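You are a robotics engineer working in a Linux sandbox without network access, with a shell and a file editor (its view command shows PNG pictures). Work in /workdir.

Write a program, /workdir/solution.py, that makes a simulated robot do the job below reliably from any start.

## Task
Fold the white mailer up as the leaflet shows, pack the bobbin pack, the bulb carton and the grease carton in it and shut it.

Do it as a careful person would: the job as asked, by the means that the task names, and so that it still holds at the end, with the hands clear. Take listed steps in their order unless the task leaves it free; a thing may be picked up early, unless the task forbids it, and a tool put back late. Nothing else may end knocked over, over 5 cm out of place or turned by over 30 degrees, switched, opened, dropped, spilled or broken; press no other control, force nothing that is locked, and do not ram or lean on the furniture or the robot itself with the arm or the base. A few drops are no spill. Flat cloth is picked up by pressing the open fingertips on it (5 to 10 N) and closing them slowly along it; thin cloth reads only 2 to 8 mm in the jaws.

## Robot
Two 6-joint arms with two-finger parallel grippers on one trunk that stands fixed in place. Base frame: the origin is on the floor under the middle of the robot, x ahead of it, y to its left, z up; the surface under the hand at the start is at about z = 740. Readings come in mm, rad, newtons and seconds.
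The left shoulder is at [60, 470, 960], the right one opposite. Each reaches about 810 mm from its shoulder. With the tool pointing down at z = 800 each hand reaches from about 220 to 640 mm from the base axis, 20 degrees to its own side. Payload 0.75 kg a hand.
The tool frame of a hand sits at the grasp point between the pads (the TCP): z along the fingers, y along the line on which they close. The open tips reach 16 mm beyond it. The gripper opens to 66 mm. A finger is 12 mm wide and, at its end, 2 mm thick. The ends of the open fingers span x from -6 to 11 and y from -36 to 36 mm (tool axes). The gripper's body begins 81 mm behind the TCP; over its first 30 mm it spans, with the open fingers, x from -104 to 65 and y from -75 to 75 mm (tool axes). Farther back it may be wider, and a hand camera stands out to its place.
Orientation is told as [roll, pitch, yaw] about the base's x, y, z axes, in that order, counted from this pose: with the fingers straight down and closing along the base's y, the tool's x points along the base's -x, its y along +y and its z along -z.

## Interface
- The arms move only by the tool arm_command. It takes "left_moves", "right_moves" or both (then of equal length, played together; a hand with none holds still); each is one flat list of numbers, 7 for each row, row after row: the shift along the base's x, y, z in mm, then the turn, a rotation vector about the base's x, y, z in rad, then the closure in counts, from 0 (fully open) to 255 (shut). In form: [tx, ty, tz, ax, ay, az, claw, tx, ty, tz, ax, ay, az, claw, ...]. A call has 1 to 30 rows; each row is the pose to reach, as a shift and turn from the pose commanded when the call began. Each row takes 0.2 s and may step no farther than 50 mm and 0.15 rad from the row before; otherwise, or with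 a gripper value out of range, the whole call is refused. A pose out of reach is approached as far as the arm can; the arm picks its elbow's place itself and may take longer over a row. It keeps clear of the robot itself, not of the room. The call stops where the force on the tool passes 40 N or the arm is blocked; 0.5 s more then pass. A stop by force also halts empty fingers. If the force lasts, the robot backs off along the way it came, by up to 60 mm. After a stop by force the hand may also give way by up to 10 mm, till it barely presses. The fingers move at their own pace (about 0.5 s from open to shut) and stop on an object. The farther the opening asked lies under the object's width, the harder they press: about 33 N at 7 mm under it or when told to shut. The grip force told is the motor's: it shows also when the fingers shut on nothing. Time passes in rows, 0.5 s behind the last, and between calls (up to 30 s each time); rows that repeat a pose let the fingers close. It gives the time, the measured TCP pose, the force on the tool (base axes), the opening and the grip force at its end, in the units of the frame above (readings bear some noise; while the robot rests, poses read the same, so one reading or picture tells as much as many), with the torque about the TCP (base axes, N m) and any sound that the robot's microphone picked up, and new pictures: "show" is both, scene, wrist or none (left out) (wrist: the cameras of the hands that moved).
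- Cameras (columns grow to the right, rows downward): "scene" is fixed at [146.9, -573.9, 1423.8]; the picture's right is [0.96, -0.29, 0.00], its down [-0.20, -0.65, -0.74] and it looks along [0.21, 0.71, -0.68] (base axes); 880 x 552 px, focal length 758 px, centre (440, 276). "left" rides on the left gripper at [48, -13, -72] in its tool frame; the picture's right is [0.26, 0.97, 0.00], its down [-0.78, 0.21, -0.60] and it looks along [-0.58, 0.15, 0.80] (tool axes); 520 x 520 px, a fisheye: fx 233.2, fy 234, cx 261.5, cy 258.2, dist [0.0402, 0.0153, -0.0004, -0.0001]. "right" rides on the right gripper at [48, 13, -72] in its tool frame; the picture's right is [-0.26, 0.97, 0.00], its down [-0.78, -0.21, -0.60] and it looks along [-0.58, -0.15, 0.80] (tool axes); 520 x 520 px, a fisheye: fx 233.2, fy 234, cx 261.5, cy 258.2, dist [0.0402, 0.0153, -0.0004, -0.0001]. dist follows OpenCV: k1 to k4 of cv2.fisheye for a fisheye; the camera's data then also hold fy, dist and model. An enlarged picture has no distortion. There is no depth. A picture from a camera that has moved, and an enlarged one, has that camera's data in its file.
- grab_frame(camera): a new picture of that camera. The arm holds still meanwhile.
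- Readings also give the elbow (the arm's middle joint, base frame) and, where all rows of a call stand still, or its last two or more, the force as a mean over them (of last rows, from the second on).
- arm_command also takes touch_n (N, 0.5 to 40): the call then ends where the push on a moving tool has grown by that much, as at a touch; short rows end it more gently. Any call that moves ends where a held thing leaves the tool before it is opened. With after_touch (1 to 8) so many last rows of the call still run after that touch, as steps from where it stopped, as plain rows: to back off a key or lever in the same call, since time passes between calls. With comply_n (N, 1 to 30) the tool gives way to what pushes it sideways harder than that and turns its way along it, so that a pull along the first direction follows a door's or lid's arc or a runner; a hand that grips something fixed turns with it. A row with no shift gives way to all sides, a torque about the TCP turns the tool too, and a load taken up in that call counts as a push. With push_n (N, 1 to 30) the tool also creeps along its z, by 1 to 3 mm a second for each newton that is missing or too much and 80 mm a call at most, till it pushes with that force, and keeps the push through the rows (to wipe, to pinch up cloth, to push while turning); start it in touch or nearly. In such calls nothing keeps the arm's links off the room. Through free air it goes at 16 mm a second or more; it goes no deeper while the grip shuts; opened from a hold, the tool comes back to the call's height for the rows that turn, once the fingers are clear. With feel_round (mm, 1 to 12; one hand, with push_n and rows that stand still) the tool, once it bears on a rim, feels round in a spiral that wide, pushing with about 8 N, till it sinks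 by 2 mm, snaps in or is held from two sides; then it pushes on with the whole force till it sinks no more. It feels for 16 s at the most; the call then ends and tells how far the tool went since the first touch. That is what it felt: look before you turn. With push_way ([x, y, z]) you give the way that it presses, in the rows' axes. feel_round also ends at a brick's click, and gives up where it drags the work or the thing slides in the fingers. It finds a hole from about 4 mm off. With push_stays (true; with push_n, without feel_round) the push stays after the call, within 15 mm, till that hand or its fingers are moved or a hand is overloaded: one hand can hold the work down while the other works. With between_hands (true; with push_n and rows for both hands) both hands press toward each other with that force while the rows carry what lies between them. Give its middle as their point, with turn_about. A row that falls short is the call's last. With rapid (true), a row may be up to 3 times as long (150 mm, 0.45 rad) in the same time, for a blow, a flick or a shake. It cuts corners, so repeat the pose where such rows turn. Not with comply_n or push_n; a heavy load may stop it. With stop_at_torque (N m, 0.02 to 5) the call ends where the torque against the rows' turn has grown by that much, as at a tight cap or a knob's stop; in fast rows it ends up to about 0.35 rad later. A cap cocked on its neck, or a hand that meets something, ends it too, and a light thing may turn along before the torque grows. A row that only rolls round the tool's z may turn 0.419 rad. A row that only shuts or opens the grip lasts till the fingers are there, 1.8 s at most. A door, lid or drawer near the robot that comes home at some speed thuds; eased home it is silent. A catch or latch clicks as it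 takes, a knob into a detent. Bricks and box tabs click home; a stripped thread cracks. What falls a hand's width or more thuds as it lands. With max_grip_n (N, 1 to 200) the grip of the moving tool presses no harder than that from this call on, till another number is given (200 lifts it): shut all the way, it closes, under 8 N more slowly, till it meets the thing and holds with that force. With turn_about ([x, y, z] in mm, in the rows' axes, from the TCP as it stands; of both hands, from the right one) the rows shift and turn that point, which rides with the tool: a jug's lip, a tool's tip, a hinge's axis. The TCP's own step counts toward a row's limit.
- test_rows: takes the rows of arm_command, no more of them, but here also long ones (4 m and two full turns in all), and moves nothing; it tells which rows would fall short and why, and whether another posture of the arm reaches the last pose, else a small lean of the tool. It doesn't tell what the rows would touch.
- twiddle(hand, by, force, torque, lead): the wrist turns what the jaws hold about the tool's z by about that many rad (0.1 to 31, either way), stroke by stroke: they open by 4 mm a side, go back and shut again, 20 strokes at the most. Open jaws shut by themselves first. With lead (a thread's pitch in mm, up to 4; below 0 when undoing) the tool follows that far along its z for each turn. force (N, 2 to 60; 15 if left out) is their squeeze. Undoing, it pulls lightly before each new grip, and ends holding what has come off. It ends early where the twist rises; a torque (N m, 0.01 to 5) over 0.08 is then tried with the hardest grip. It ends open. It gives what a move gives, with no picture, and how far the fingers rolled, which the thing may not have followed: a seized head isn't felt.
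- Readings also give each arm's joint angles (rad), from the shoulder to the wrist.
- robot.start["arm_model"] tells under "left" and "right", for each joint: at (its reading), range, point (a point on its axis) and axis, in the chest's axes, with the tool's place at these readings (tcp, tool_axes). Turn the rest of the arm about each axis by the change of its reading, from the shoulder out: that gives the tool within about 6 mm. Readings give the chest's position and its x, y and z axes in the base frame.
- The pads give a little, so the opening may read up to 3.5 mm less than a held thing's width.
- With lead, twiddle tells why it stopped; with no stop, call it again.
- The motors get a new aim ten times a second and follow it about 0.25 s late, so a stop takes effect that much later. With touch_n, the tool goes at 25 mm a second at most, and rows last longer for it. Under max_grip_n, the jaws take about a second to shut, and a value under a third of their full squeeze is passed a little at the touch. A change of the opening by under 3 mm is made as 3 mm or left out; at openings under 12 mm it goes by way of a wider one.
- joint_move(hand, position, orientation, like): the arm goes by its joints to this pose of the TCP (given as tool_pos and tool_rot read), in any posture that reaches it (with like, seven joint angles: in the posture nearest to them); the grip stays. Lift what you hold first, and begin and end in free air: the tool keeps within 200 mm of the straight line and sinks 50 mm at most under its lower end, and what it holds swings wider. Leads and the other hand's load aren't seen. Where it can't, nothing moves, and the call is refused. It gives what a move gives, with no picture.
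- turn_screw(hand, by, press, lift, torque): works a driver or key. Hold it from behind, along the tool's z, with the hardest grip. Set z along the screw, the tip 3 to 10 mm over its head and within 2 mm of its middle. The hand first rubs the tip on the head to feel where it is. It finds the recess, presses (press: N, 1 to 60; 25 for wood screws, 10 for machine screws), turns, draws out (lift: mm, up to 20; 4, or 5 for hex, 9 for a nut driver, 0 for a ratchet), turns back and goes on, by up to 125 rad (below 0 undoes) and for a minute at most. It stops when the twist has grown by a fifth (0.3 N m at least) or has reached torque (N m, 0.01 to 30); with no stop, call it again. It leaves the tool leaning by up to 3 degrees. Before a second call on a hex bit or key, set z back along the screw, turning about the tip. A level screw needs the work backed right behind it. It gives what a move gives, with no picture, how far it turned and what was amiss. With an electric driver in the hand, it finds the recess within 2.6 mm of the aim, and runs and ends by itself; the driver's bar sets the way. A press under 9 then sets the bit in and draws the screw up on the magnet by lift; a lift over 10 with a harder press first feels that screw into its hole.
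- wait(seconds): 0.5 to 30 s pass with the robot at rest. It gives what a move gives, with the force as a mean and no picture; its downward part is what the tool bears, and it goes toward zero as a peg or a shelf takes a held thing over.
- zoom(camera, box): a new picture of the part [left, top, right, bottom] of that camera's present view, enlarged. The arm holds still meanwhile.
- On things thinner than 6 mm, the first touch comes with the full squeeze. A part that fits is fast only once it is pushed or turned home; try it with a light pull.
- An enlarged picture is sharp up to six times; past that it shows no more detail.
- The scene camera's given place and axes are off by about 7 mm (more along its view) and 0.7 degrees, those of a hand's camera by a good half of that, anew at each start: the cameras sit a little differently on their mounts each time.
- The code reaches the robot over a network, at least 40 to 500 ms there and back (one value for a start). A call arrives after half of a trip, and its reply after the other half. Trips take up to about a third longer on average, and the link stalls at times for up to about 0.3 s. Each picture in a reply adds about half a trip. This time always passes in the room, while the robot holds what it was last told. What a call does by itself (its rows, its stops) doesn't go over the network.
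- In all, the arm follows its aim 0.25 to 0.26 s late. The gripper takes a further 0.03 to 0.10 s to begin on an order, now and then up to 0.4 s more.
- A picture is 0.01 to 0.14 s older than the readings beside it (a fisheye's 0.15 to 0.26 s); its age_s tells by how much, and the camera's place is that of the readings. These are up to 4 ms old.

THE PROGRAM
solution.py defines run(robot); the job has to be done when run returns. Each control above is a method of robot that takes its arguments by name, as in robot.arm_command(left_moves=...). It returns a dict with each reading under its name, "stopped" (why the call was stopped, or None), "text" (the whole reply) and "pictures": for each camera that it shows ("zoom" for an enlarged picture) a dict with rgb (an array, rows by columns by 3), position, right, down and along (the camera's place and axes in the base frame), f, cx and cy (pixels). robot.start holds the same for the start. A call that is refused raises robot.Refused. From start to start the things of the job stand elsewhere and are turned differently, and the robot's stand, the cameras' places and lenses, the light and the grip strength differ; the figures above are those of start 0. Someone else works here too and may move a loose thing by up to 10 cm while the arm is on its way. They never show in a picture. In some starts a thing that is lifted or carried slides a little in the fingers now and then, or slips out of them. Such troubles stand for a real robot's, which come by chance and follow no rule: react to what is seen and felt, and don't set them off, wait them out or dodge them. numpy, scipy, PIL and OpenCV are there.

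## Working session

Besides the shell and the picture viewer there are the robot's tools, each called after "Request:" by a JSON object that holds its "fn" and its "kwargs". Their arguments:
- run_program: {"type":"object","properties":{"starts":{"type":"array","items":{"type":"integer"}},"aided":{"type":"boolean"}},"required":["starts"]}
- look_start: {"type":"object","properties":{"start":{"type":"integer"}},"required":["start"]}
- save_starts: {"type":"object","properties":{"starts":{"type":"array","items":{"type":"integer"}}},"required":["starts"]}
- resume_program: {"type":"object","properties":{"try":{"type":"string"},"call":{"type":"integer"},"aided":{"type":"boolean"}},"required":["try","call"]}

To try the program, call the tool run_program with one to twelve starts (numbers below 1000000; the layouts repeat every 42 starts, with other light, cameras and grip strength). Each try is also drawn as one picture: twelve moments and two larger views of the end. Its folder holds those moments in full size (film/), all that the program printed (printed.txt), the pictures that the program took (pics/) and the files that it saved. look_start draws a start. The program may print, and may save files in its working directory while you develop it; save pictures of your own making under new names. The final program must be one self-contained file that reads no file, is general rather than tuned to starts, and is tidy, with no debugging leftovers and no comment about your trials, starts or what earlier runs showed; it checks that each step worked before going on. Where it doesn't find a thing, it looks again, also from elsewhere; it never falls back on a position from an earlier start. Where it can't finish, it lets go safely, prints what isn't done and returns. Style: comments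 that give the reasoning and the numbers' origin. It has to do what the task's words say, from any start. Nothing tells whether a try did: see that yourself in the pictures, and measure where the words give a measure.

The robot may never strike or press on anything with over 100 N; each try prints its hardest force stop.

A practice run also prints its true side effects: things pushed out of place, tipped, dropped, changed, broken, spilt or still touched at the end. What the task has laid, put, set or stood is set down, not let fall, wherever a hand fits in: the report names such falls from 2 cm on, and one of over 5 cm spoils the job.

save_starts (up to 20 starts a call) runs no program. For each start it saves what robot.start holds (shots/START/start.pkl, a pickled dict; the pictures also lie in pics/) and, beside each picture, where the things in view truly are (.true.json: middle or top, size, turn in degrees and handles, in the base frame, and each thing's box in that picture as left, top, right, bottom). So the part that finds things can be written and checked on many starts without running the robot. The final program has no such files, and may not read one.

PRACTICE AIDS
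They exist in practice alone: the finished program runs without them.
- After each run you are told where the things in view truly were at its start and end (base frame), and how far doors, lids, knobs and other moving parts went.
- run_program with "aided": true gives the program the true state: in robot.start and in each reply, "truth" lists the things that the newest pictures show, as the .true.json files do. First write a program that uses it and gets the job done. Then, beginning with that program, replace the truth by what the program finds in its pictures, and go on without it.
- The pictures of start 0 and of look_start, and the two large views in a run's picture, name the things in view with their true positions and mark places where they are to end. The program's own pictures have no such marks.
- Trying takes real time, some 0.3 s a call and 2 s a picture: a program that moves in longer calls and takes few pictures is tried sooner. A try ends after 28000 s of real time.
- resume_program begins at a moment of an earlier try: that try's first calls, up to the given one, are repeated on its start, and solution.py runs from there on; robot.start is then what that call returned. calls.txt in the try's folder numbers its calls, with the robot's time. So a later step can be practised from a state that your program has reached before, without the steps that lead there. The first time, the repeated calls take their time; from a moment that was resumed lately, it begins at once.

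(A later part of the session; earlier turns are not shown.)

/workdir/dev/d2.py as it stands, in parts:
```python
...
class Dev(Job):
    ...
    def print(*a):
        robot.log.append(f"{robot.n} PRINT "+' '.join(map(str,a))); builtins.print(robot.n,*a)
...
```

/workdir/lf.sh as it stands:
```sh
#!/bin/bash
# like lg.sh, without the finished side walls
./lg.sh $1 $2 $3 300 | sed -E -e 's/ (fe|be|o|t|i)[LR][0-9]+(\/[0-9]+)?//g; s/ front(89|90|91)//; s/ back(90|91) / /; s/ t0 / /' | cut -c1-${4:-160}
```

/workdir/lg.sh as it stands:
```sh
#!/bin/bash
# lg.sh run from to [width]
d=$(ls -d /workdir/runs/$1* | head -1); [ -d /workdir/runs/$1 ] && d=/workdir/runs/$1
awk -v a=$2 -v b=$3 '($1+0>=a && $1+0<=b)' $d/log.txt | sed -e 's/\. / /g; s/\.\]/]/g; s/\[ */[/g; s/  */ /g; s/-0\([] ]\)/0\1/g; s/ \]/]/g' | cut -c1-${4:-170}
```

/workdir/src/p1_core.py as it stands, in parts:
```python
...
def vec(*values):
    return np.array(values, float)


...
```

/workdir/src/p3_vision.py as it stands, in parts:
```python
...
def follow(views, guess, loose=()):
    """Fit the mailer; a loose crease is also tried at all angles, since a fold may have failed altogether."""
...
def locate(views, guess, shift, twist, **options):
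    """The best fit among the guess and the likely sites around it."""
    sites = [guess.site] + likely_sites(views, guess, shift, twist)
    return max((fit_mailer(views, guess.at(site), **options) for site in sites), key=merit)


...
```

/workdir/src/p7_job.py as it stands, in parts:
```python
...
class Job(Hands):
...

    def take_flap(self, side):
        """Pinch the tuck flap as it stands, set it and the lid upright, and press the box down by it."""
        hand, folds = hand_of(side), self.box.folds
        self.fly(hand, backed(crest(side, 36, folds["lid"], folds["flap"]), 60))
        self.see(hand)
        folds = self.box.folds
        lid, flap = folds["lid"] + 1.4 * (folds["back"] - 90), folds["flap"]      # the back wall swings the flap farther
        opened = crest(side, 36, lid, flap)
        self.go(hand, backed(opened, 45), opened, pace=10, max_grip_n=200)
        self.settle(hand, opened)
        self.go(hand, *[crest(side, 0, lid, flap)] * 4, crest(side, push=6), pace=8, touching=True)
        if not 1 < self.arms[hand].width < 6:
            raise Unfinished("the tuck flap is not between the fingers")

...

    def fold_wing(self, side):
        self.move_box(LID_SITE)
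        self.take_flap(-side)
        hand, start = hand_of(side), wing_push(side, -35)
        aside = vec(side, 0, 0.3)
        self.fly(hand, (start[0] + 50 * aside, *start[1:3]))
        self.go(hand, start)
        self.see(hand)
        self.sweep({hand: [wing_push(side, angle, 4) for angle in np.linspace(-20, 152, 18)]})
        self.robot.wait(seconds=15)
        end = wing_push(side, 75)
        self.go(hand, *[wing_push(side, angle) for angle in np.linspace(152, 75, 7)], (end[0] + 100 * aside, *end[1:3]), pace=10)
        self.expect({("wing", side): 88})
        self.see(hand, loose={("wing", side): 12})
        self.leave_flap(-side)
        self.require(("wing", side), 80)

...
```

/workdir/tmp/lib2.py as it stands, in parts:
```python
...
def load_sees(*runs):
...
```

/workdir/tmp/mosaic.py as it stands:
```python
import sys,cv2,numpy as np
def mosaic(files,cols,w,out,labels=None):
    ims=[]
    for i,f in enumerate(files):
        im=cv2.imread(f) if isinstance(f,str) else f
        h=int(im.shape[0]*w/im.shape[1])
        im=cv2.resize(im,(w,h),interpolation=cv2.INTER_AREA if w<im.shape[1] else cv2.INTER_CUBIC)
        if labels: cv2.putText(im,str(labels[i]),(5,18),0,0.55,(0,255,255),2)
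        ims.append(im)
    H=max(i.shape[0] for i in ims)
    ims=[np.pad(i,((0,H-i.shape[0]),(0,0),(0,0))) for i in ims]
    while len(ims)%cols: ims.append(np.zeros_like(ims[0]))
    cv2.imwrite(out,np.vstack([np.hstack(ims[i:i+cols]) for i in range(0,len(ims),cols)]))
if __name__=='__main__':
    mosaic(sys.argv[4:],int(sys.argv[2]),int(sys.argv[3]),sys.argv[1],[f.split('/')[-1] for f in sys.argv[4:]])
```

```bash
cd /workdir && cat src/p3_vision.py; sed -n 60,150p src/p4_room.py
```

```text
# ---------------------------------------------------------------- seeing

class View:
    """A fisheye picture, balanced so that white card reads 1, with the arms blanked out."""

    def __init__(self, picture, arm, arms):
        self.picture, self.arm, self.q = picture, arm, arm.q.copy()
        rgb = cv2.GaussianBlur(picture["rgb"].astype(np.float32), (0, 0), 0.7)
        self.white = np.median(rgb[rgb[..., 2] >= np.percentile(rgb[..., 2], 97)], axis=0)
        # A camera's tint stays while its exposure wanders; once it is known, no card need be in the picture.
        self.rgb = rgb / (self.white if arm.white is None else arm.white * max(self.white[2] / arm.white[2], 0.88))
        red, green, blue = np.moveaxis(self.rgb, 2, 0)
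        # Shading hides the card's edges in brightness, but not in colour: table and cut edges are tan.
        self.tan = red - blue
        self.hue = self.tan / (red + blue + 0.02)      # card 0 to 0.05, table 0.13 to 0.2
        self.tone = np.dstack([np.log(green + 0.05), 1.3 * np.log((red + 0.05) / (blue + 0.05))])
        self.open = np.zeros(red.shape, np.uint8)
        cv2.circle(self.open, (260, 260), 258, 1, -1)
        place, axes = self.camera()
        for other in arms:
            pieces = hand_pieces(*other.pose(), other.width)
            if other is arm:
                pieces = pieces[:-len(BLOCKS)]
            else:
                pieces += [BALL + point for point in other.links(other.q)]
            for piece in pieces:
                piece = piece[(piece - place) @ axes[:, 2] > 5]
                if len(piece):
                    cv2.fillConvexPoly(self.open, cv2.convexHull(self.project(piece).astype(np.int32)), 0)
        self.open = cv2.erode(self.open, np.ones((7, 7), np.uint8), borderValue=0)
        white = (self.hue < 0.07) & (green > 0.35)
        self.kind = (white * 1.0 - (self.hue > 0.1)).astype(np.float32) * self.open    # card 1, table -1

    def camera(self):
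        return self.arm.camera(self.q)

    def project(self, points, camera=None):
        place, axes = self.camera() if camera is None else camera
        p, local = self.picture, (points - place) @ axes
        radius = np.hypot(local[..., 0], local[..., 1]) + 1e-9
        angle = np.arctan2(radius, local[..., 2])
        scale = angle * np.polyval([*p["dist"][::-1], 1], angle ** 2) / radius
        return np.stack([p["cx"] + p["f"] * scale * local[..., 0], p["cy"] + p["fy"] * scale * local[..., 1]], -1)

    def on_plane(self, pixel, height):
        """The point at that height which a pixel shows."""
        p, (place, axes) = self.picture, self.camera()
        flat = (pixel - (p["cx"], p["cy"])) / (p["f"], p["fy"])
        angle = radius = np.linalg.norm(flat) + 1e-9
        for _ in range(6):
            angle = radius / np.polyval([*p["dist"][::-1], 1], angle ** 2)
        ray = axes @ (*flat * np.sin(angle) / radius, np.cos(angle))
        return place + ray * (height - place[2]) / min(ray[2], -0.01)


def sample(image, pixels):
    """Values at a 2-D array of pixel places; nothing beyond the border."""
    return cv2.remap(image, pixels.astype(np.float32), None, cv2.INTER_LINEAR)


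def dot(a, b):
    return (a * b).sum(-1)


# Edge points: their panels, their places, the way across them away from the card, how wide the cut card's tan flutes
# look beyond them, whether they are the whole mailer's silhouette, and whether they lie on the table.
Edges = namedtuple("Edges", "panel point across band alone lying")


def seen_edges(view, camera, mailer, everywhere=False):
    """The mailer's edges that should show in a view."""
    rots, shifts = mailer.frames()
    own = rots[EDGE_PANEL]
    points = np.einsum("nij,nj->ni", own, EDGE_POINT) + shifts[EDGE_PANEL]
    out, face = np.einsum("nij,nj->ni", own, EDGE_OUT), own[:, :, 2]
    lying = (face[:, 2] > 0.95) & (points[:, 2] < TABLE + 10)
    ray = camera[0] - points
    far = np.linalg.norm(ray, axis=1)
    ray /= far[:, None]
    face = face * np.sign(dot(face, ray))[:, None]
    facing = dot(out, ray)
    across = np.cross(ray, np.cross(face, out))
    across *= (np.sign(dot(across, out - face * (facing > 0)[:, None])) / np.linalg.norm(across, axis=1))[:, None]
    points = points + face * np.where(EDGE_CUT | (facing < 0), CARD / 2, -CARD / 2)[:, None]
    band = np.where(EDGE_CUT, -CARD * dot(face, across), 0).clip(0)
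    eye = np.einsum("kj,kji->ki", camera[0] - shifts, rots)[:, None]
    number = np.arange(len(NAMES))[:, None]

    def behind(step):
        """How far behind the edge the first other panel is met when looking `step` mm past it."""
        rays = (points + step * across - camera[0]) @ rots
        t = (CARD / 2 - eye[..., 2]) / (rays[..., 2] + 1e-9)
        on = panel_at(eye[..., :2] + t[..., None] * rays[..., :2]) == number
        return (np.where(on & (t > 0) & (number != EDGE_PANEL), t, np.inf).min(0) - 1) * far

    beyond = behind(3.5)
    flutes = (band * view.picture["f"] / far > 1.2) & (behind(2) > 0)
    shown = (beyond > np.where(EDGE_CUT & ~lying, 10, 1000)) | flutes
    shown &= (behind(-2) > 0) & ((dot(face, ray) > 0.15) | (facing > 0))
    shown &= everywhere or sample(view.open, view.project(points, camera)[None])[0] > 0
    return Edges(*(column[shown] for column in (EDGE_PANEL, points, across, band, np.isinf(beyond), lying)))


def find_edges(view, camera, edges, reach):
    """Seek the edges within `reach` pixels: which are found, how far off in mm, and pixels per mm."""
    if not len(edges.point):
        return np.zeros(0, bool), np.zeros(0), np.zeros(0)
    pixels = view.project(edges.point, camera)
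    way = view.project(edges.point + edges.across, camera) - pixels
    scale = np.linalg.norm(way, axis=1)
    way = (way / scale[:, None])[:, None]
    steps = np.arange(-reach - 1, reach + 1.01, 0.5)
    lines = pixels[:, None] + steps[None, :, None] * way

    def change(image, places):
        return sample(image, places + way) - sample(image, places - way)

    def contrast(places):
        along = 1.5 * way[..., ::-1] * (1, -1)
        return np.linalg.norm(sum(change(view.tone, places + k * along) for k in (-1, 0, 1)), axis=2) / 3

    # Lying card is white and ends in tan. Raised card takes on the table's colour, so there any step will do,
    # and best one on each side of the flutes.
    steep = [np.log1p(contrast(lines + shift) / 0.05) for shift in (0, (edges.band * scale)[:, None, None] * way)]
    rise = np.where(edges.lying[:, None], change(view.tan, lines) / 0.025, (steep[0] + steep[1]) / 1.2)
    peak = (rise > 1) & (~edges.lying[:, None] | (sample(view.kind, lines - 2.5 * way) > 0.3))
    peak[:, 2:-2] &= rise[:, 2:-2] >= np.maximum(rise[:, 1:-3], rise[:, 3:-1])
    best = 2 + (np.minimum(rise, 2.4) * peak * np.exp(-(steps / reach) ** 2))[:, 2:-2].argmax(1)
    rows = np.arange(len(best))
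    a, b, c = rise[rows, best - 1], rise[rows, best], rise[rows, best + 1]
    shift = steps[best] + 0.5 * np.clip(0.5 * (a - c) / np.minimum(a - 2 * b + c, -1e-6), -1, 1)
    return peak[rows, best], shift / scale, scale


Fit = namedtuple("Fit", "mailer hits tries doubt matches")


def fit_mailer(views, guess, loose=(), wobble=0.3, reaches=(14, 10, 7, 5, 3, 2, 2)):
    """Lay the model's edges on the pictures' by moving it, bending its creases and letting the cameras give a little.

    `loose` tells by how many degrees creases may be off (2 if unnamed), `wobble` the same of the cameras.
    The result counts, by panel, the edge points found and sought; `doubt` is the spread left in each figure.
    """
    spread = np.r_[30, 30, 15, [dict(loose).get(name, 2) for name in HINGES],
                   np.tile([4 * wobble] * 3 + [wobble] * 3, len(views))]
    state, degree = np.zeros(len(spread)), np.radians(1)
    for reach in reaches:
        mailer = guess.nudged(state)
        rots, shifts = mailer.frames()
        creases = np.array([rot @ (*PANELS[n][1], CARD / 2) + s for n, rot, s in zip(NAMES, rots, shifts)][1:])
        axes = np.array([rot @ np.cross(PANELS[n][2], Z) for n, rot in zip(HINGES, rots[1:])])
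        rows, misses, matches, hits, tries = [], [], [], np.zeros(len(NAMES)), np.zeros(len(NAMES))
        for k, view in enumerate(views):
            first = 3 + len(HINGES) + 6 * k
            place, frame = view.camera()
            camera = place + state[first:first + 3], turn(state[first + 3:first + 6] * degree) @ frame
            edges = panels, points, across, *_ = seen_edges(view, camera, mailer)
            found, shift, scale = find_edges(view, camera, edges, reach)
            row = np.zeros((len(points), len(spread)))
            row[:, :2], row[:, 2] = across[:, :2], np.cross(points - mailer.origin, across)[:, 2] * degree
            row[:, 3:3 + len(HINGES)] = (dot(np.cross(points[:, None] - creases, across[:, None]), axes)
                                         * degree * CARRIES[panels])
            row[:, first:first + 6] = -np.c_[across, np.cross(points - camera[0], across) * degree]
            rows.append((row * scale[:, None])[found])
            misses.append((shift * scale)[found])
            good = found & (np.abs(shift * scale) < 1.2)
            np.add.at(tries, panels, 1)
            np.add.at(hits, panels[good], 1)
            pixels, beyond = (view.project((points + across * (shift + d)[:, None])[good], camera) for d in (0, 1))
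            matches.append((view, mailer.local(points[good]), pixels, (beyond - pixels) / scale[good, None]))
        rows, misses, step = np.vstack(rows), np.concatenate(misses), np.zeros(len(spread))
        for _ in range(5):
            # Neighbouring points err together, so a point counts as good to 1.5 pixels at best.
            weights = 1 / (1 + ((misses - rows @ step) / (reach / 3)) ** 2) ** 2 / max(1.5, reach / 2) ** 2
            normal = rows.T @ (rows * weights[:, None]) + np.diag(spread ** -2.0)
            step = np.linalg.solve(normal, rows.T @ (weights * misses) - state / spread ** 2)
        state += step
    mailer = guess.nudged(state)
    doubt = np.sqrt(np.diag(np.linalg.inv(normal)))
    return Fit(mailer, hits, tries, dict(zip(["x", "y", "yaw"] + HINGES, doubt)), matches)


def merit(fit):
    return fit.hits.sum() - 0.4 * fit.tries.sum()


def convincing(fit):
    """A right fit finds over half of its edge points, a wrong one a third at most."""
    return fit.hits.sum() > max(25, 0.45 * fit.tries.sum())


def follow(views, guess, loose=()):
    """Fit the mailer; a loose crease is also tried at all angles, since a fold may have failed altogether."""
    def score(mailer):
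        found = np.concatenate([find_edges(view, view.camera(), seen_edges(view, view.camera(), mailer), 2)[0]
                                for view in views])
        return found.sum() - 0.55 * len(found)

    fit = fit_mailer(views, guess, loose)
    for name in loose:
        best = max((fit.mailer.bent({name: angle}) for angle in range(-12, 112, 3)), key=score)
        if abs(best.folds[name] - fit.mailer.folds[name]) > 6:
            other = fit_mailer(views, best, loose)
            if score(other.mailer) > score(fit.mailer) + 4:
                fit = other
    return fit


def likely_sites(views, guess, shift, twist, count=4):
    """The sites, within `shift` mm and `twist` degrees of the guess, where the mailer's silhouette fits best."""
    steps = np.arange(-shift, shift + 1, 12)
    grid = np.stack(np.meshgrid(steps, steps, 0), -1).reshape(-1, 1, 3)
    yaws = np.arange(-twist, twist + 1, 6)
    scores = np.zeros((len(yaws), len(grid)))
    for view in views:
        camera, kind = view.camera(), cv2.GaussianBlur(view.kind, (0, 0), 2.5)
        for k, yaw in enumerate(yaws):
            edges = seen_edges(view, camera, guess.at(guess.site + (0, 0, yaw)), everywhere=True)
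            points, across = edges.point[edges.alone][::4], 9 * edges.across[edges.alone][::4]
            inner, outer = (sample(kind, view.project(grid + points + way, camera)) for way in (-across, across))
            scores[k] += np.minimum(inner, -outer).clip(-0.3, 1).sum(1)
    sites = []
    for k in np.argsort(-scores.ravel())[:300]:
        site = guess.site + (*grid[k % len(grid), 0, :2], yaws[k // len(grid)])
        if all(np.abs(site - other).max() > 13 for other in sites):
            sites.append(site)
    return sites[:count]


def locate(views, guess, shift, twist, **options):
    """The best fit among the guess and the likely sites around it."""
    sites = [guess.site] + likely_sites(views, guess, shift, twist)
    return max((fit_mailer(views, guess.at(site), **options) for site in sites), key=merit)


def calibrate(arms, sittings):
    """Fit both arms' joint offsets and camera mounts to pictures of the flat blank.

    Each sitting is a mailer and the matches of the pictures taken while it lay still; the mailers are corrected too.
    The spreads are those that the robot's description gives for the readings and the cameras.
    """
    spread = np.tile(np.r_[np.radians([2, 1.5, 1.5, 4, 4, 4]), 3, 3, 7, np.radians([0.4] * 3)], 2)

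    def misses(v):
        out = [v[:24] / spread]
        for site, (_, matches) in zip(v[24:].reshape(-1, 3), sittings):
            mailer = Mailer(*site)
            for view, points, pixels, across in matches:
                own = v[12 * HANDS.index(view.arm.name):][:12]
                seen = view.project(mailer.world(points), view.arm.camera(view.q, own[:6], own[6:]))
                out.append(dot(seen - pixels, across) * 0.3)
        return np.concatenate(out)

    first = np.concatenate([np.r_[arms[n].offsets, arms[n].mount] for n in HANDS] + [m.site for m, _ in sittings])
    fit = least_squares(misses, first, x_scale=np.r_[spread, np.tile([3, 3, 1], len(sittings))], ftol=1e-4)
    return Mailer(*fit.x[-3:]), np.sqrt(np.mean(fit.fun[24:] ** 2)) / 0.3, fit.x[:24].reshape(2, 12)
        back, along, far, ends = self.foot
        return np.maximum(far - points @ back, np.maximum(ends[0] - points @ along, points @ along - ends[1]))

    def margin(self, points):
        """How far points on the table are from its edges and from the leaflet."""
        return np.minimum(self.before_leaflet(points),
                          np.minimum(points[..., 0] - max(self.front, SLAB[0]), points[..., 1] - self.right))


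# name: (width, length, height), and the test for its print in a balanced picture
CARTONS = {
    "bobbin pack": ((48, 70, 17), lambda r, g, b: (b > 1.25 * r) & (b > 1.08 * g)),
    "grease carton": ((28, 80, 20), lambda r, g, b: (g > 1.12 * r) & (g > 1.02 * b)),
    "bulb carton": ((26, 62, 26), lambda r, g, b: r * r > 2.8 * g * b),
}
CUBE = np.array([(x, y, z) for x in (-0.5, 0.5) for y in (-0.5, 0.5) for z in (0, 1)])
COMPASS = np.array([(cos(a), sin(a)) for a in range(0, 360, 60)])
Spot = namedtuple("Spot", "view camera middle scale corner score shown")


class Carton(namedtuple("Carton", "name x y yaw size floor", defaults=[TABLE])):
    """A carton as it lies; `size` is its extent across (the way of `yaw`), along and up."""

    def world(self, points):
        return points * self.size @ about(Z, self.yaw).T + (self.x, self.y, self.floor)

    def cloud(self):
        steps = [np.linspace(0, 1, 2 + int(length / 7)) for length in self.size]
        return self.world(np.stack(np.meshgrid(*steps), -1).reshape(-1, 3) - (0.5, 0.5, 0))


def printed(view, name):
    return CARTONS[name][1](*np.moveaxis(view.rgb, 2, 0)) & (view.rgb.max(2) > 0.12) & (view.open > 0)


def spot_carton(view, name, floor):
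    """A carton's rough place in one view, and a cut-out that tells how much each pixel speaks for it."""
    size, own = CARTONS[name][0], printed(view, name)
    count, labels, stats, middles = cv2.connectedComponentsWithStats(cv2.dilate(own.astype(np.uint8), np.ones((7, 7))))
    areas = np.bincount(labels[own], minlength=count)
    for k in np.argsort(-areas)[:3]:
        middle = view.on_plane(middles[k], floor + size[2] / 2)
        scale = view.picture["f"] / np.linalg.norm(middle - view.camera()[0])      # pixels per mm
        if 150 < middle[0] < 850 and areas[k] > max(25, 0.12 * size[0] * size[1] * scale ** 2):
            break
    else:
        return None
    low, high = (np.clip(middles[k] + way * 85 * scale, 0, 520).astype(int) for way in (-1, 1))
    cut = np.s_[low[1]:high[1], low[0]:high[0]]
    rgb, shown = view.rgb[cut] + 0.01, view.open[cut] > 0
    tint = np.log(rgb[..., ::2] / rgb[..., 1:2])
    tan = shown & (view.kind[cut] < 0) & ~own[cut]
    score = np.where((view.hue[cut] < 0.07) & (rgb[..., 1] > 0.55), 0.6, 0)          # the label
    if tan.any():
        score[np.linalg.norm(tint - np.median(tint[tan], axis=0), axis=2) < 0.12] = -1      # the table, lit or shaded
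    cv2.fillConvexPoly(score, cv2.convexHull(np.argwhere((own & (labels == k))[cut])[:, ::-1].astype(np.int32)), 0.6)
    for other in CARTONS:
        score[printed(view, other)[cut]] = 1 if other == name else -1
    score = cv2.morphologyEx(score, cv2.MORPH_CLOSE, np.ones((5, 5)))                # print blurs into tan at its rims
    return Spot(view, view.camera(), middle, scale, low, (score * shown).astype(np.float32), shown)


def fit_carton(views, name, floor=TABLE):
    """Lay a carton's outline over its pixels in each view. Gives it, and how well it fits (1 at best), or None."""
    spots = [spot for spot in (spot_carton(view, name, floor) for view in views) if spot]
    if not spots:
        return None
    middle = max(spots, key=lambda spot: (spot.score == 1).sum()).middle
    spots = [spot for spot in spots if np.linalg.norm(spot.middle - middle) < 50]

    def covered(place, lying):
        """The score and the area inside the outline, in square mm."""
        corners, total = Carton(name, *place, lying, floor).world(CUBE), np.zeros(2)
        for spot in spots:
            inside = np.zeros(spot.score.shape, np.uint8)
            hull = cv2.convexHull(((spot.view.project(corners, spot.camera) - spot.corner) * 16).astype(np.int32))
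            cv2.fillConvexPoly(inside, hull, 255, cv2.LINE_AA, 4)
            total += vec(np.vdot(inside, spot.score), inside.sum()) / 255 / spot.scale ** 2
        return total

    fits = []
    # A carton that has fallen may lie on its side; its broad face is the likelier.
    for odds, order in ((1, (0, 1, 2)), (0.88, (2, 1, 0))):
        lying = vec(*CARTONS[name][0])[list(order)]
        place = max(((middle[0] + dx, middle[1] + dy, yaw) for dx, dy in [(0, 0), *(7 * COMPASS)]
                     for yaw in range(0, 180, 15)), key=lambda place: covered(place, lying)[0])
        simplex = place + np.vstack([np.zeros(3), np.diag([4, 4, 8])])
        fit = minimize(lambda place: -covered(place, lying)[0], place, method="Nelder-Mead",
                       options={"initial_simplex": simplex, "xatol": 0.3, "fatol": 3})
        fits.append((-odds * fit.fun, Carton(name, *fit.x, lying, floor), -fit.fun / covered(fit.x, lying)[1]))
    return max(fits, key=lambda fit: fit[0])[1:]
```

```bash
cd /workdir && for s in 0 2 4 7 1; do echo == $s; ./lf.sh 093_start$s 480 700 | grep -E "fold_wing|take_flap" | grep -vE "SEE|g4[0-9] F.*XXXX" | awk '{ if ($2=="take_flap") {t=$0; n=0} else { n++; if(n==1) print t; if (n>=4 && n<=9) print $0} }' | sed -E 's/F\[[^]]*\] //; s/fold_wing //; s/take_flap //' | tr '\n' ';' | sed -E 's/;([0-9]+ [lr]\[[^]]*\] g2 )/\n\1/g'; echo; done
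```

```text
== 0
505 l[-41.5 54.4 186.5] g2 [-1 5 0] back90;510 r[88.1 76.1 107.4] g45 [0 -1 1] wR8;511 r[91.6 62.9 107.8] g45 [-4 0 -2] wR18;512 r[87.8 50.2 108.4] g40 [-4 1 -2] wR48;513 r[65.6 38.7 106] g46 [-2 -1 0] wR104;514 r[56 41.9 106.1] g35 [0 -1 1] wR128;515 r[44.9 47.8 106.3] g18 [1 -1 1] wR156
525 r[41.3 55.2 186.6] g2 [-2 -2 1] t1 wR93;530 l[-90 62 107] g46 [3 3 0] lid-2 wL43 wR93;531 l[-84.1 46.5 107.4] g43 [2 3 0] lid-2 wL71 wR93;532 l[-70.5 44.3 107.2] g46 [2 3 0] lid-2 wL98 wR93;533 l[-57.7 43.2 106.8] g35 [3 3 0] lid-2 flap2 wL124 wR93;534 l[-45.5 50.3 104.6] g16 [2 2 0] lid-2 flap2 wL156 wR93;536 l[-177.5 44.2 136.4] g44 [2 1 0] lid-2 flap2 wL94 wR93;
== 2
538 l[-40.9 53.9 187.5] g2 [2 -7 0] back90;543 r[89.8 75.1 107.8] g45 [-1 0 -1] wR5;544 r[92 62.8 107.8] g45 [-6 2 -3] wR13;545 r[89.5 52.3 107.9] g42 [-7 3 -4] wR34;546 r[63.3 38.4 106.9] g45 [-4 1 -1] flap2 wR105;547 r[55 42.6 106.1] g35 [-2 1 0] t1 flap2 wR125;548 r[46.5 49.3 105.7] g18 [-1 1 0] lid-2 flap2 wR153
560 r[42.8 56.4 186.2] g2 [4 -5 0] wR92;565 l[-91.7 60.8 107] g46 [3 2 1] wL42 wR92;566 l[-84.3 46.8 106.9] g43 [3 2 1] wL70 wR92;567 l[-69.4 45.7 106.2] g46 [3 2 1] wL100 wR92;568 l[-56.1 42.9 106.6] g35 [3 2 1] wL126 wR92;569 l[-45.5 46.4 105.9] g19 [2 1 1] wL154 wR92;571 l[-177.4 43.2 137] g44 [3 1 1] wL92 wR92;
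== 4
584 l[-41.7 56.3 189.3] g2 [3 -5 1] back90;589 r[88.3 76.2 108.1] g45 [0 -2 0] wR4;590 r[90.8 61.8 108.3] g45 [-5 0 -4] wR14;591 r[92.1 54.1 108] g42 [-6 1 -5] wR27;592 r[63.1 38.4 105.8] g45 [-5 -1 -1] t1 lid-2 flap2 wR108;593 r[55.8 42.1 105.9] g35 [-2 -2 0] t1 lid-2 flap2 wR128;594 r[45.9 47.2 105.9] g18 [-2 -2 0] t1 lid-2 flap2 wR154
607 r[42.4 57.1 187.5] g2 [7 -4 0] wR92;612 l[-89.8 60.7 107.7] g46 [3 -2 1] wL36 wR92;613 l[-85.4 49.2 108.1] g40 [3 -2 1] wL59 wR92;614 l[-70.2 45.2 106.2] g46 [3 -2 1] wL92 wR92;615 l[-56.7 42.9 106.5] g36 [3 -2 1] wL122 wR92;616 l[-43.9 45.1 104.7] g18 [2 -3 2] wL153 wR92;618 l[-178 43.6 137] g47 [2 -3 1] wL92 wR92;
== 7
492 l[-42 54.4 186.9] g2 [2 6 0] back90;497 r[88.2 75.6 108.2] g45 [-1 0 0] wR5;498 r[91.2 63.1 108.1] g45 [-6 2 -3] wR14;499 r[92.2 54.2 108.2] g42 [-7 3 -4] wR30;500 r[64.2 37 105] g45 [-3 1 -1] wR105;501 r[55.3 42.3 105.9] g35 [-2 0 0] wR128;502 r[44.2 46.5 105.1] g18 [-2 1 0] lid-2 wR154
515 r[41.3 56.4 189] g2 [3 -3 0] wR93;520 l[-91.5 60.2 107.6] g46 [0 1 1] wL37 wR93;521 l[-84.8 49.3 107.1] g41 [0 0 1] wL63 wR93;522 l[-69.6 43.6 107] g45 [0 0 1] wL98 wR93;523 l[-56.4 42.8 106.1] g35 [1 1 0] wL126 wR93;524 l[-45.9 47.3 105.6] g18 [0 -1 1] wL152 wR93;526 l[-179.6 43.4 136.3] g47 [1 -1 0] lid-2 flap2 wL90 wR93;
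== 1
546 l[-43 55.1 186.5] g2 [-1 4 0] back90;551 r[88.4 74.9 107.3] g47 [-1 -4 -1] wR6;552 r[91.6 61.5 107.3] g47 [-7 -1 -5] wR11;553 r[93 55.2 107.5] g42 [-9 2 -7] lid-2 wR15;554 r[79.5 54.7 107.9] g45 [-11 4 -7] lid-3 wR48;555 r[72.5 59.3 105.8] g34 [-14 11 -6] t2 lid-6 flap5 wR42;556 r[62.5 64.3 105.6] g18 [-17 15 -4] t10 flap8 wR34
592 l[-42.5 56.3 186.8] g2 [0 3 -1] wR25;597 r[88 73 106.8] g45 [1 -3 0] wR25;598 r[89.8 60.1 106.9] g44 [1 -3 0] wR40;599 r[88.5 50.8 107.1] g41 [1 -3 0] wR56;600 r[69.8 44.1 106.7] g44 [1 -3 0] wR97;601 r[55.9 42.6 106.2] g35 [1 -3 0] wR126;602 r[45 48.1 106.6] g19 [1 -3 0] wR155
613 r[42.1 53.5 186.9] g2 [1 -4 -1] wR94;618 l[-90.5 61.9 106.6] g46 [-1 0 0] wL35 wR94;619 l[-85.7 48 107.9] g43 [-2 -1 0] wL61 wR94;620 l[-70 44.6 105.6] g46 [-2 -1 0] wL96 wR94;621 l[-57.1 43.5 106.9] g35 [0 -1 -1] wL122 wR94;622 l[-45.2 48.6 106.4] g18 [0 -2 -1] wL151 wR94;624 l[-177.8 43.8 137.2] g44 [0 -3 -1] wL90 wR94;
```

```bash
cd /workdir && ./lf.sh 093_start38 56 240 110 | grep -vE "portray|lookout|withdraw|pick|put " | sed -n 1,75p
```

```text
56 PRINT cal [416.2 333.2 -55.1] [-1.8 4.2 0.9] 0.5 [18]
56 FIND bobbin pack [354.1 42.4 165.3] err [2.1 4.4] local [205.4 -221.5 8]
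56 FIND grease carton [402.9 -54.5 -4.1] err [2.9 4.5] local [312.4 -237.7 10]
56 FIND bulb carton [636 129.9 120] err [0 7.9] local [298.9 59.5 13]
56 == 1 laying the blank out
87 haul l[295.7 63.5 78.7] g66 F[-8 -3 -3] [0 0 0] 
89 haul l[296.6 66.6 30.3] g0 F[12 5 12] [0 0 0] 
90 haul l[312.6 -79 30.8] g0 F[8 7 12] [0 0 0] 
91 haul l[336.7 -251.4 44.5] g0 F[7 1 -5] [0 0 0] 
92 haul l[336.4 -250.7 71.4] g0 F[0 1 -5] [0 0 0] 
93 haul l[338.1 -250.9 75.7] g66 F[11 1 -4] [0 0 0] 
94 FIND bulb carton [414.8 -81.7 103.3] err [2.8 2.3] local [339.8 -242.1 13]
115 drag l[-110.2 -2.5 64.2] g66 F[2 1 4] [0 0 0] 
116 drag l[-110 -0.6 54] g66 F[2 1 4] [0 0 0] 
116 SEE drag err [-1.7 0.7 -0.4] 
118 hold l[-111.4 0.4 14.3] g66 F[2 1 3] [2 -1 0] 
119 hold l[-109.7 -1.3 3.6] g66 F[-2 1 19] [2 -1 0] 
120 hold l[-109.8 -1.2 3.7] g65 F[-5 -8 19] [2 -1 0] 
121 hold l[-109.7 -1.3 3.4] g65 F[1 1 18] [2 -1 0] 
122 hold l[-109.8 -1.3 3.4] g65 F[2 2 18] [2 -1 0] 
123 hold l[-109.7 -1.2 3.5] g65 F[-4 -6 18] [2 -1 0] 
124 drag l[30.9 -124.7 4.9] g66 F[-11 3 17] [-56 -198 -21] 
125 drag l[41.5 -133.7 5.2] g66 F[-9 3 16] [-60 -212 -22] 
126 drag l[40.9 -134 5.4] g65 F[4 9 16] [-60 -212 -22] 
127 drag l[39.9 -138.6 5.3] g65 F[6 8 15] [-64 -214 -22] 
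128 drag l[-107.3 -0.1 4.8] g65 F[-1 -1 20] [24 5 11] 
129 unhold l[-106.7 2 54] g66 F[-1 -1 -6] [23 7 11] 
129 SEE drag err [-1.9 1.5 -0.7] 
131 drag l[109.8 -0.4 55.3] g66 F[-14 -6 1] [2 -2 1] 
131 SEE drag err [-1.6 0.7 -0.7] 
133 hold l[109.4 -0.8 12.5] g66 F[-2 -1 2] [2 -1 1] 
134 hold l[110.1 0.7 5.9] g66 F[4 2 18] [2 -1 1] 
135 hold l[110 0.6 5.7] g66 F[-5 -3 15] [2 -1 1] 
136 hold l[110 0.6 5.7] g66 F[2 2 18] [2 -1 1] 
137 hold l[110.1 0.6 5.7] g66 F[8 2 17] [2 -1 1] 
138 drag l[107.6 -26.9 6] g66 F[7 10 18] [-8 -2 -8] 
139 drag l[109.8 -37.8 6.1] g66 F[3 9 17] [-18 -6 -8] 
140 drag l[110.2 -40.2 6.4] g66 F[-6 7 17] [-21 -7 -8] 
141 drag l[108.6 0.8 6.1] g66 F[7 1 18] [2 1 1] 
142 unhold l[109.4 1.9 56.9] g66 F[1 1 -6] [2 3 1] 
142 SEE drag err [-1.5 0.1 -0.6] 
187 PRINT cal [326.8 118.6 -87.7] [-0.2 3.6 0.3] 0.58 [18, 9]
187 == 2 starting the back wall
190 take_wing l[-89.4 167 66.5] g66 F[-4 -8 1] [0 0 0] 
190 SEE take_wing err [1 1.3 -0.1] 
192 hold r[185 65.8 86.6] g65 F[8 -7 1] [-1 -1 0] 
193 hold r[50.4 119.3 13.9] g65 F[11 -11 4] [-1 -1 0] 
194 hold r[48.2 121.1 6.3] g64 F[-6 6 16] [-1 0 0] 
195 hold r[48.4 121 6.2] g64 F[3 -5 18] [-1 0 0] 
195 SEE take_wing err [2.2 0.6 0.1] 
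198 nip_wing l[-88.9 162.9 18.3] g66 F[2 1 3] [-2 -1 0] 
199 nip_wing l[-89 167.4 13.8] g66 F[-4 -8 2] [-2 -1 0] 
200 nip_wing l[-90.8 163.7 12.9] g66 F[5 11 -5] [-2 -1 0] 
201 nip_wing l[-88.1 165 15.2] g66 F[-2 -4 -1] [-2 -1 0] 
202 nip_wing l[-88.4 165.7 15.7] g66 F[-5 -8 1] [-2 -1 0] 
203 nip_wing l[-88.9 164.3 6.3] g66 F[0 2 7] [-2 -1 0] 
204 nip_wing l[-88.9 164.3 6.3] g66 F[-1 -1 11] [-2 -1 0] 
205 nip_wing l[-88.9 164.4 6.1] g66 F[-4 -6 14] [-2 -1 0] 
206 nip_wing l[-96.9 165 4.8] g49 F[-8 -7 18] [-2 -1 0] 
207 nip_wing l[-98.1 165 4.3] g47 F[-8 -8 19] [-2 -1 0] 
208 nip_wing l[-97.8 165.3 4.3] g47 F[-15 -20 17] [-2 -1 0] 
209 nip_wing l[-93.5 168.9 5.6] g42 F[-8 -7 2] [-2 -1 0] 
210 nip_wing l[-94.2 169.5 6.1] g39 F[-5 -1 -1] [-1 -1 0] wL2
211 nip_wing l[-94.2 169.7 6.3] g39 F[-9 -6 -1] [-1 -1 0] wL2
212 nip_wing l[-94.1 169.8 6.5] g39 F[-6 -1 -3] [-1 -1 -1] wL2
213 nip_wing l[-95 170.1 7.3] g38 F[-8 -5 -3] [-1 -1 -1] wL3
214 nip_wing l[-95 170.2 7.5] g37 F[-7 -1 -4] [-1 -1 -1] wL4
215 nip_wing l[-94.7 170.1 8.4] g37 F[-8 -3 -4] [-1 -1 -1] wL5
216 nip_wing l[-84.7 172.2 32.8] g36 F[-9 -4 -2] [0 0 -1] wL40
217 nip_wing l[-104.7 162.6 7.6] g40 F[1 1 3] [0 0 -1] wL15
217 SEE nip_wing err [1.8 0.7 -0.2] 
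220 take_wing l[-104.3 166.1 7.1] g40 F[-4 -9 2] [-2 -1 0] wL14
221 take_wing l[-60.2 170.9 23.5] g40 F[-9 -9 2] [-2 -1 0] wL73
222 take_wing l[-72.1 170.9 19.4] g2 F[-7 -7 2] [-2 -1 0] wL89
223 unhold r[51.9 118.9 15.7] g65 F[-4 3 -6] [-2 -2 0] wL89
```

```bash
cd /workdir && ./lf.sh 093_start38 226 256 130; cat tmp/lib2.py; cat tmp/t15.py
```

```text
226 start_back_wall l[-77.3 138.8 77.2] g2 F[6 10 -8] [-7 -1 2] back29 wL89
227 start_back_wall l[-79.2 36.1 119.5] g2 F[3 7 1] [-12 0 5] back79 lid2 wL86
229 start_back_wall l[-71.5 -3.7 138.6] g40 F[6 3 -6] [-12 0 5] back40 lid2 wL52
230 unhold r[43.3 -19 25.6] g0 F[-9 6 -6] [-14 -2 5] back40 lid2 wL52
231 start_back_wall l[-143 11.1 147.2] g55 F[0 1 -5] [-14 -2 5] back40 wL52
232 start_back_wall l[-190.1 19.8 149.1] g64 F[3 7 -2] [-14 -2 5] back40 wL52
232 SEE start_back_wall err [1.4 0.7 0.4] wL57/52
234 == 3 the front wall
235 drag r[123.4 1 56.1] g66 F[-7 7 -4] [-1 -1 0] back40 wL52
235 SEE drag err [1.4 0.7 0.4] wL57/52
236 PRINT Trying again: the mailer does not look as it should.
237 get_clear l[-207.9 51.8 206.6] g64 F[1 1 -5] [-1 -1 0] back40 wL52
238 get_clear r[154.5 2.7 107.5] g66 F[-6 7 -4] [-1 -1 0] back40 wL52
239 lookout l[-140.9 -0.7 309.7] g0 F[-1 1 -5] [-1 -1 0] back40 wL52
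240 lookout r[215.4 -43.7 311.6] g0 F[0 1 -5] [-1 -1 0] back40 wL52
243 lookout l[-141.8 -0.3 310.3] g0 F[-4 -5 -4] [0 1 0] back40 wL52
244 lookout r[215 -41.9 309.7] g0 F[8 -8 -6] [0 1 0] back40 wL52
247 lookout l[-142.4 -0.3 309.3] g0 F[5 4 4] [0 1 0] back40 wL52
248 lookout r[215.9 -42.5 309.4] g0 F[-9 5 3] [0 1 0] back40 wL52
250 FIND bobbin pack [541.2 -78.8 122.3] err [3.2 5.2] local [227.2 195.8 8]
250 FIND grease carton [691.5 215 34.7] err [3.5 5] local [-47.1 379.2 10]
250 FIND bulb carton [660.3 -74.8 123.5] err [0.3 8.2] local [240.6 317 13]
238 SEE review err [0.2 -0.8 0.4] 
251 drag r[128.2 -2.4 62.2] g64 F[-1 -1 3] [0 1 0] back40 wL52
252 drag r[123 0.6 56.5] g64 F[6 -7 3] [0 1 0] back40 wL52
252 SEE drag err [0.2 -0.8 0.4] 
253 PRINT Trying again: the mailer does not look as it should.
254 get_clear r[153.4 4.2 107.4] g64 F[-7 8 -4] [0 1 0] back40 wL52
255 lookout l[-142.4 -0.2 310.7] g0 F[-4 -5 -3] [0 1 0] back40 wL52
256 lookout r[215.7 -43.1 311.2] g0 F[0 0 -4] [0 1 0] back40 wL52
254 SEE review err [0 -0.6 0.4] 
import sys,glob,json,pickle,time
sys.path.insert(0,'/workdir/tmp')
for _f in sorted(glob.glob('/workdir/src/p[0-9]_*.py')): exec(compile(open(_f).read(),_f,'exec'))
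from mosaic import mosaic
np.set_printoptions(precision=1, suppress=True, linewidth=170)
def start(n): return pickle.load(open(f'/workdir/shots/{n}/start.pkl','rb'))
def things(n): return {t['name']:t for k in('scene','left','right') for t in json.load(open(f'/workdir/shots/{n}/pics/000_{k}.true.json'))['things']}
def dots(im,uv,col,sc=1,r=1):
    for u in uv:
        if np.isfinite(u).all() and np.abs(u).max()<5000: cv2.circle(im,(int((u[0]+.5)*sc*16-8),int((u[1]+.5)*sc*16-8)),r*16,col,-1,cv2.LINE_AA,4)
def overlay(v,m,sc=1,cam=None):
    im=(v.rgb[:,:,::-1]*230).clip(0,255).astype('u1'); im[v.open==0,0]|=96; im=cv2.resize(im,None,fx=sc,fy=sc)
    cam=cam or v.camera(); E=seen_edges(v,cam,m); f,s,k=find_edges(v,cam,E,2); u=v.project(E.point,cam); dots(im,u[f],(0,200,0),sc); dots(im,u[~f],(0,0,255),sc); return im
def load_views(fn):
    st,D=pickle.load(open(fn,'rb')); arms={h:Arm(h,st) for h in HANDS}; V=[]
    for h,pic,S,truth in D:
        for n,s in S.items(): arms[n].q,arms[n].width=s[:2]
        v=View(pic,arms[h],arms.values()); v.truth={t['name']:t for t in truth}; v.lag=S[h][2]; V.append(v)
    return st,arms,V
def tsite(T): t=T['white mailer']; return Mailer(*t['centre'][:2],t['yaw'])
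def start_views(n):
    st=start(n); arms={h:Arm(h,st) for h in HANDS}; c=pickle.load(open('/workdir/tmp/startcal.pkl','rb'))[n]
    for h in HANDS: arms[h].offsets,arms[h].mount=c[0][h]
    return arms,[View(st['pictures'][h],arms[h],arms.values()) for h in HANDS],Mailer(*c[1])

import os
def calibrated(fn,arms,V):
    c=f'/workdir/runs/{fn}/cal.pkl'
    if not os.path.exists(c):
        m=tsite(V[0].truth); M=[locate([v],m,24,6,loose=FLAT,wobble=3).matches[0] for v in V]; m,rms=calibrate(arms,[(m,M)]); pickle.dump(({h:(a.offsets,a.mount) for h,a in arms.items()},m.site),open(c,'wb'))
    d,s=pickle.load(open(c,'rb'))
    for h in HANDS: arms[h].offsets,arms[h].mount=d[h]
    return Mailer(*s)
class FakeRobot:
    def __init__(s,n=39): s.start=start(n)
def fake(site,folds={},foot=560,front=238,right=-280,n=39):
    J=Job(FakeRobot(n)); J.box=Mailer(*site,folds); t=J.table=Table.__new__(Table); t.front,t.right=front,right; t.foot=(X,Y,foot,(-150,450))
    t.board=np.array([X*(foot+up*sin(35))+Y*s+Z*(TABLE+up*cos(35)) for s in range(-150,450,10) for up in range(0,330,10)])
    put(J,'left',Goal(vec(300,500,1000),leaning(0,0,180),66)); put(J,'right',Goal(vec(300,-500,1000),leaning(0,0,180),66)); return J
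def put(J,h,g):
    if not isinstance(g,Goal): g=J.box.goal(*g)
    a=J.arms[h]; a.q=a.aim=a.angles(g.tip,g.rot); a.width=a.gap=g.gap
def why(J,h,g,k=3,without=()):
    if not isinstance(g,Goal): g=J.box.goal(*g)
    a=J.arms[h]; o=J.arms[hand_of(-side_of(h))]
    try: q=a.angles(g.tip,g.rot)
    except Unfinished as e: return 'UNREACHABLE'
    names=['f+']*4+['f-']*4+['rail','d405','motor','eye']; P=hand_pieces(0,np.eye(3),g.gap); L=np.concatenate([[n]*len(p) for n,p in zip(names,P)]+[['arm']*8]); own=np.vstack(P)
    W=np.vstack([own@g.rot.T+g.tip,a.links(q)[12:]]); need=np.r_[np.clip(-.13*own[:,2]-1,0,14),[55]*8]; dep=np.r_[-own[:,2],[300]*8]; out=[]
    C={str(n):J.box.placed(FACE_POINT[m],np.full(m.sum(),i)) for i,n in enumerate(NAMES) for m in[panel_at(FACE_POINT[:,:2])==i] if m.any() and 'mailer' not in without}; C['leaf']=J.table.board; C.update({n:c.cloud() for n,c in J.cartons.items() if n not in without})
    D={n:cKDTree(c).query(W)[0] for n,c in C.items()}; D['table']=W[:,2]-TABLE+4; s=W[:,::2]-SLAB; D['slab']=np.linalg.norm(s.clip(0),axis=1)+s.max(1).clip(None,0)
    D['other']=cKDTree(np.vstack(hand_pieces(*o.pose(),o.width)+[BALL+p for p in o.links(o.q)])).query(W)[0]-12
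    for n,d in D.items():
        v=np.where(dep>14,d-need,99); i=v.argmin(); out.append((v[i],f"{L[i]}@{dep[i]:.0f}-{n}"))
    out+=[((REACH+10-a.span(q))/2,'span'),(60*(q[4]-.25),'q5'),(60*min((q-a.limits[:,0]).min(),(a.limits[:,1]-q).min()),'limit')]
    return ' | '.join(f"{n}:{v:.0f}" for v,n in sorted(out)[:k]).replace("'","").replace(', ',',')
def climb(f,x,step,n=250,seed=0):
    r=np.random.default_rng(seed); x=np.array(x,float); b=f(x); step=np.array(step,float)
    for i in range(n):
        y=x+step*r.normal(size=len(x))*(r.random(len(x))<.6)*(1-.85*i/n); v=f(y)
        if v>b: x,b=y,v
    return x,b
def gauge2(J,h,skip=14,without=()):
    a=J.arms[h]; o=J.arms[hand_of(-side_of(h))]
    tree=cKDTree(np.vstack([J.box.cloud(),J.table.board]+[c.cloud() for n,c in J.cartons.items() if n not in without]))
    partner=cKDTree(np.vstack(hand_pieces(*o.pose(),o.width)+[BALL+p for p in o.links(o.q)]))
    def room(q,gap):
        tip,rot=a.pose(q); own=np.vstack(hand_pieces(0,np.eye(3),gap)); own=own[own[:,2]<-skip]
        P=np.vstack([own@rot.T+tip,a.links(q)[12:]]); need=np.r_[np.clip(-.13*own[:,2]-1,0,14),[55]*8]; s=P[:,::2]-SLAB
        return (np.minimum.reduce([tree.query(P,distance_upper_bound=90)[0],P[:,2]-TABLE+4,partner.query(P,distance_upper_bound=110)[0]-12,np.linalg.norm(s.clip(0),axis=1)+s.max(1).clip(None,0)])-need).min()
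    return room
def load_sees(*runs):
    out=[]
    for run in runs:
      for d in sorted(glob.glob(f'/workdir/runs/{run}*')):
        if not os.path.exists(d+'/sees.pkl'): continue
        st,D=pickle.load(open(d+'/sees.pkl','rb'))
        for e in D:
            arms={h:Arm(h,st) for h in HANDS}; V=[]
            for h in HANDS:
                c=e['cal'][h]; arms[h].offsets,arms[h].mount=c[:2]; arms[h].white=c[2] if len(c)>2 else {'left':vec(230,236,230),'right':vec(240,234,221)}[h]
            for h,pic,S in e['V']:
                for n,s in S.items(): arms[n].q,arms[n].width=s
                V.append(View(pic,arms[h],arms.values()))
            e['V']=V; e['run']=d.split('/')[-1]; e['G']=Mailer(*e['guess'][0],e['guess'][1]); e['T']=Mailer(*e['true'][0],{**e['guess'][1],**e['true'][1]}); out.append(e)
    return out
def sh(k): return k if isinstance(k,str) else ''.join(w[0] for w in k[0].split())+'LR'[k[1]>0]
from lib2 import *
want=[a.split(':') for a in sys.argv[3:]]; ims=[];L=[]
for r in sorted({w[0] for w in want}):
  for e in load_sees(r):
    for w in want:
      if w[0]==r and int(w[1])==e['n']:
        for v in e['V']:
            if len(w)<3 or v.arm.name[0] in w[2]: ims.append(overlay(v,e['T'])); L.append(f"{r}:{e['n']}{v.arm.name[0]} {e['tag']}")
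mosaic(ims,int(sys.argv[1]),int(sys.argv[2]),'/workdir/tmp/m.png',L)
```

```bash
cd /workdir && cat > tmp/t30.py <<'E'
from lib2 import *
# for all sees: hits/tries of the fit and its error
for r in sys.argv[1:]:
  for e in load_sees(r):
    if e['tag']=='review': continue
    k=e['k']; f=locate(e['V'],e['G'],k['search'],k['search']/2) if k.get('search') else follow(e['V'],e['G'],k.get('loose',()))
    err=f.mailer.site-e['T'].site; h,t=f.hits.sum(),f.tries.sum()
    print(e['run'][-7:],e['n'],e['tag'],''.join(v.arm.name[0] for v in e['V']),int(h),int(t),round(h/max(t,1),2),err,vec(*[f.doubt[x] for x in('x','y','yaw')]))
E
cd tmp && (python3 t30.py 093_start38 093_start0 093_start2 > a.txt & python3 t30.py 093_start4 093_start7 093_start1 > b.txt; wait); cat a.txt b.txt | awk '$7<0.62 || $5<45' | cut -c1-110; cat a.txt b.txt | wc -l; python3 t15.py 2 600 093_start38:235 093_start2:79 093_start2:78 093_start2:77
```

```text
start38 129 drag l 70 135 0.52 [-1.9  1.5 -0.7] [2.4 1.7 0.6]
start38 142 drag l 141 254 0.56 [-1.5  0.1 -0.6] [1.7 1.4 0.3]
start38 195 take_wing lr 131 223 0.59 [2.2 0.6 0.1] [1.  1.2 0.3]
start38 217 nip_wing lr 79 167 0.47 [ 1.8  0.7 -0.2] [1.  1.2 0.3]
start38 235 drag r 29 133 0.22 [1.3 0.2 0.9] [2.1 1.9 0.8]
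start38 252 drag r 35 128 0.27 [1.5 0.8 0.5] [2.1 1.8 0.7]
start38 268 drag r 28 132 0.21 [1.9 0.4 0.7] [2.1 1.9 0.8]
start38 285 drag r 28 132 0.21 [0.5 0.  1.2] [2.1 2.  0.9]
_start2 78 drag l 65 145 0.45 [0.3 1.7 0.1] [2.  1.9 0.6]
_start2 88 drag l 63 136 0.46 [0.5 0.2 0.3] [2.  2.  0.6]
_start2 99 drag l 81 135 0.6 [0.6 0.5 0.4] [2.  1.6 0.5]
_start2 172 nip_wing lr 114 188 0.61 [ 2.6 -0.7  0.1] [0.9 1.1 0.2]
_start2 190 drag r 65 133 0.49 [0.1 0.1 0.2] [1.9 1.5 0.4]
_start2 554 take_flap r 156 281 0.56 [-5.6  1.1  3.5] [2.  1.8 0.4]
_start2 576 grab r 87 154 0.56 [-1.3  4.1 -0.2] [1.4 1.7 0.3]
_start2 767 shut lr 43 196 0.22 [31.6  4.8 -0.2] [1.6 1.5 0.6]
_start4 101 drag l 80 137 0.58 [-0.3 -0.1  0.7] [2.  1.5 0.5]
_start4 171 nip_wing lr 121 202 0.6 [ 2.4  0.6 -0.3] [1.  1.1 0.2]
_start4 189 drag r 69 137 0.5 [ 1.1 -0.5 -0.2] [1.9 1.5 0.4]
_start7 180 drag r 70 137 0.51 [ 1.2 -0.3 -0.8] [1.8 1.6 0.4]
_start1 109 drag l 80 136 0.59 [-0.8 -0.2 -0.3] [1.8 1.5 0.4]
_start1 196 drag r 65 131 0.5 [ 1.6  0.9 -0.2] [1.8 1.6 0.5]
_start1 233 front_wall lr 103 184 0.56 [-0.3  0.3  0.2] [1.1 1.  0.2]
_start1 558 fold_wing r 109 205 0.53 [22.1  6.   0.4] [2.2 1.9 0.6]
309
```

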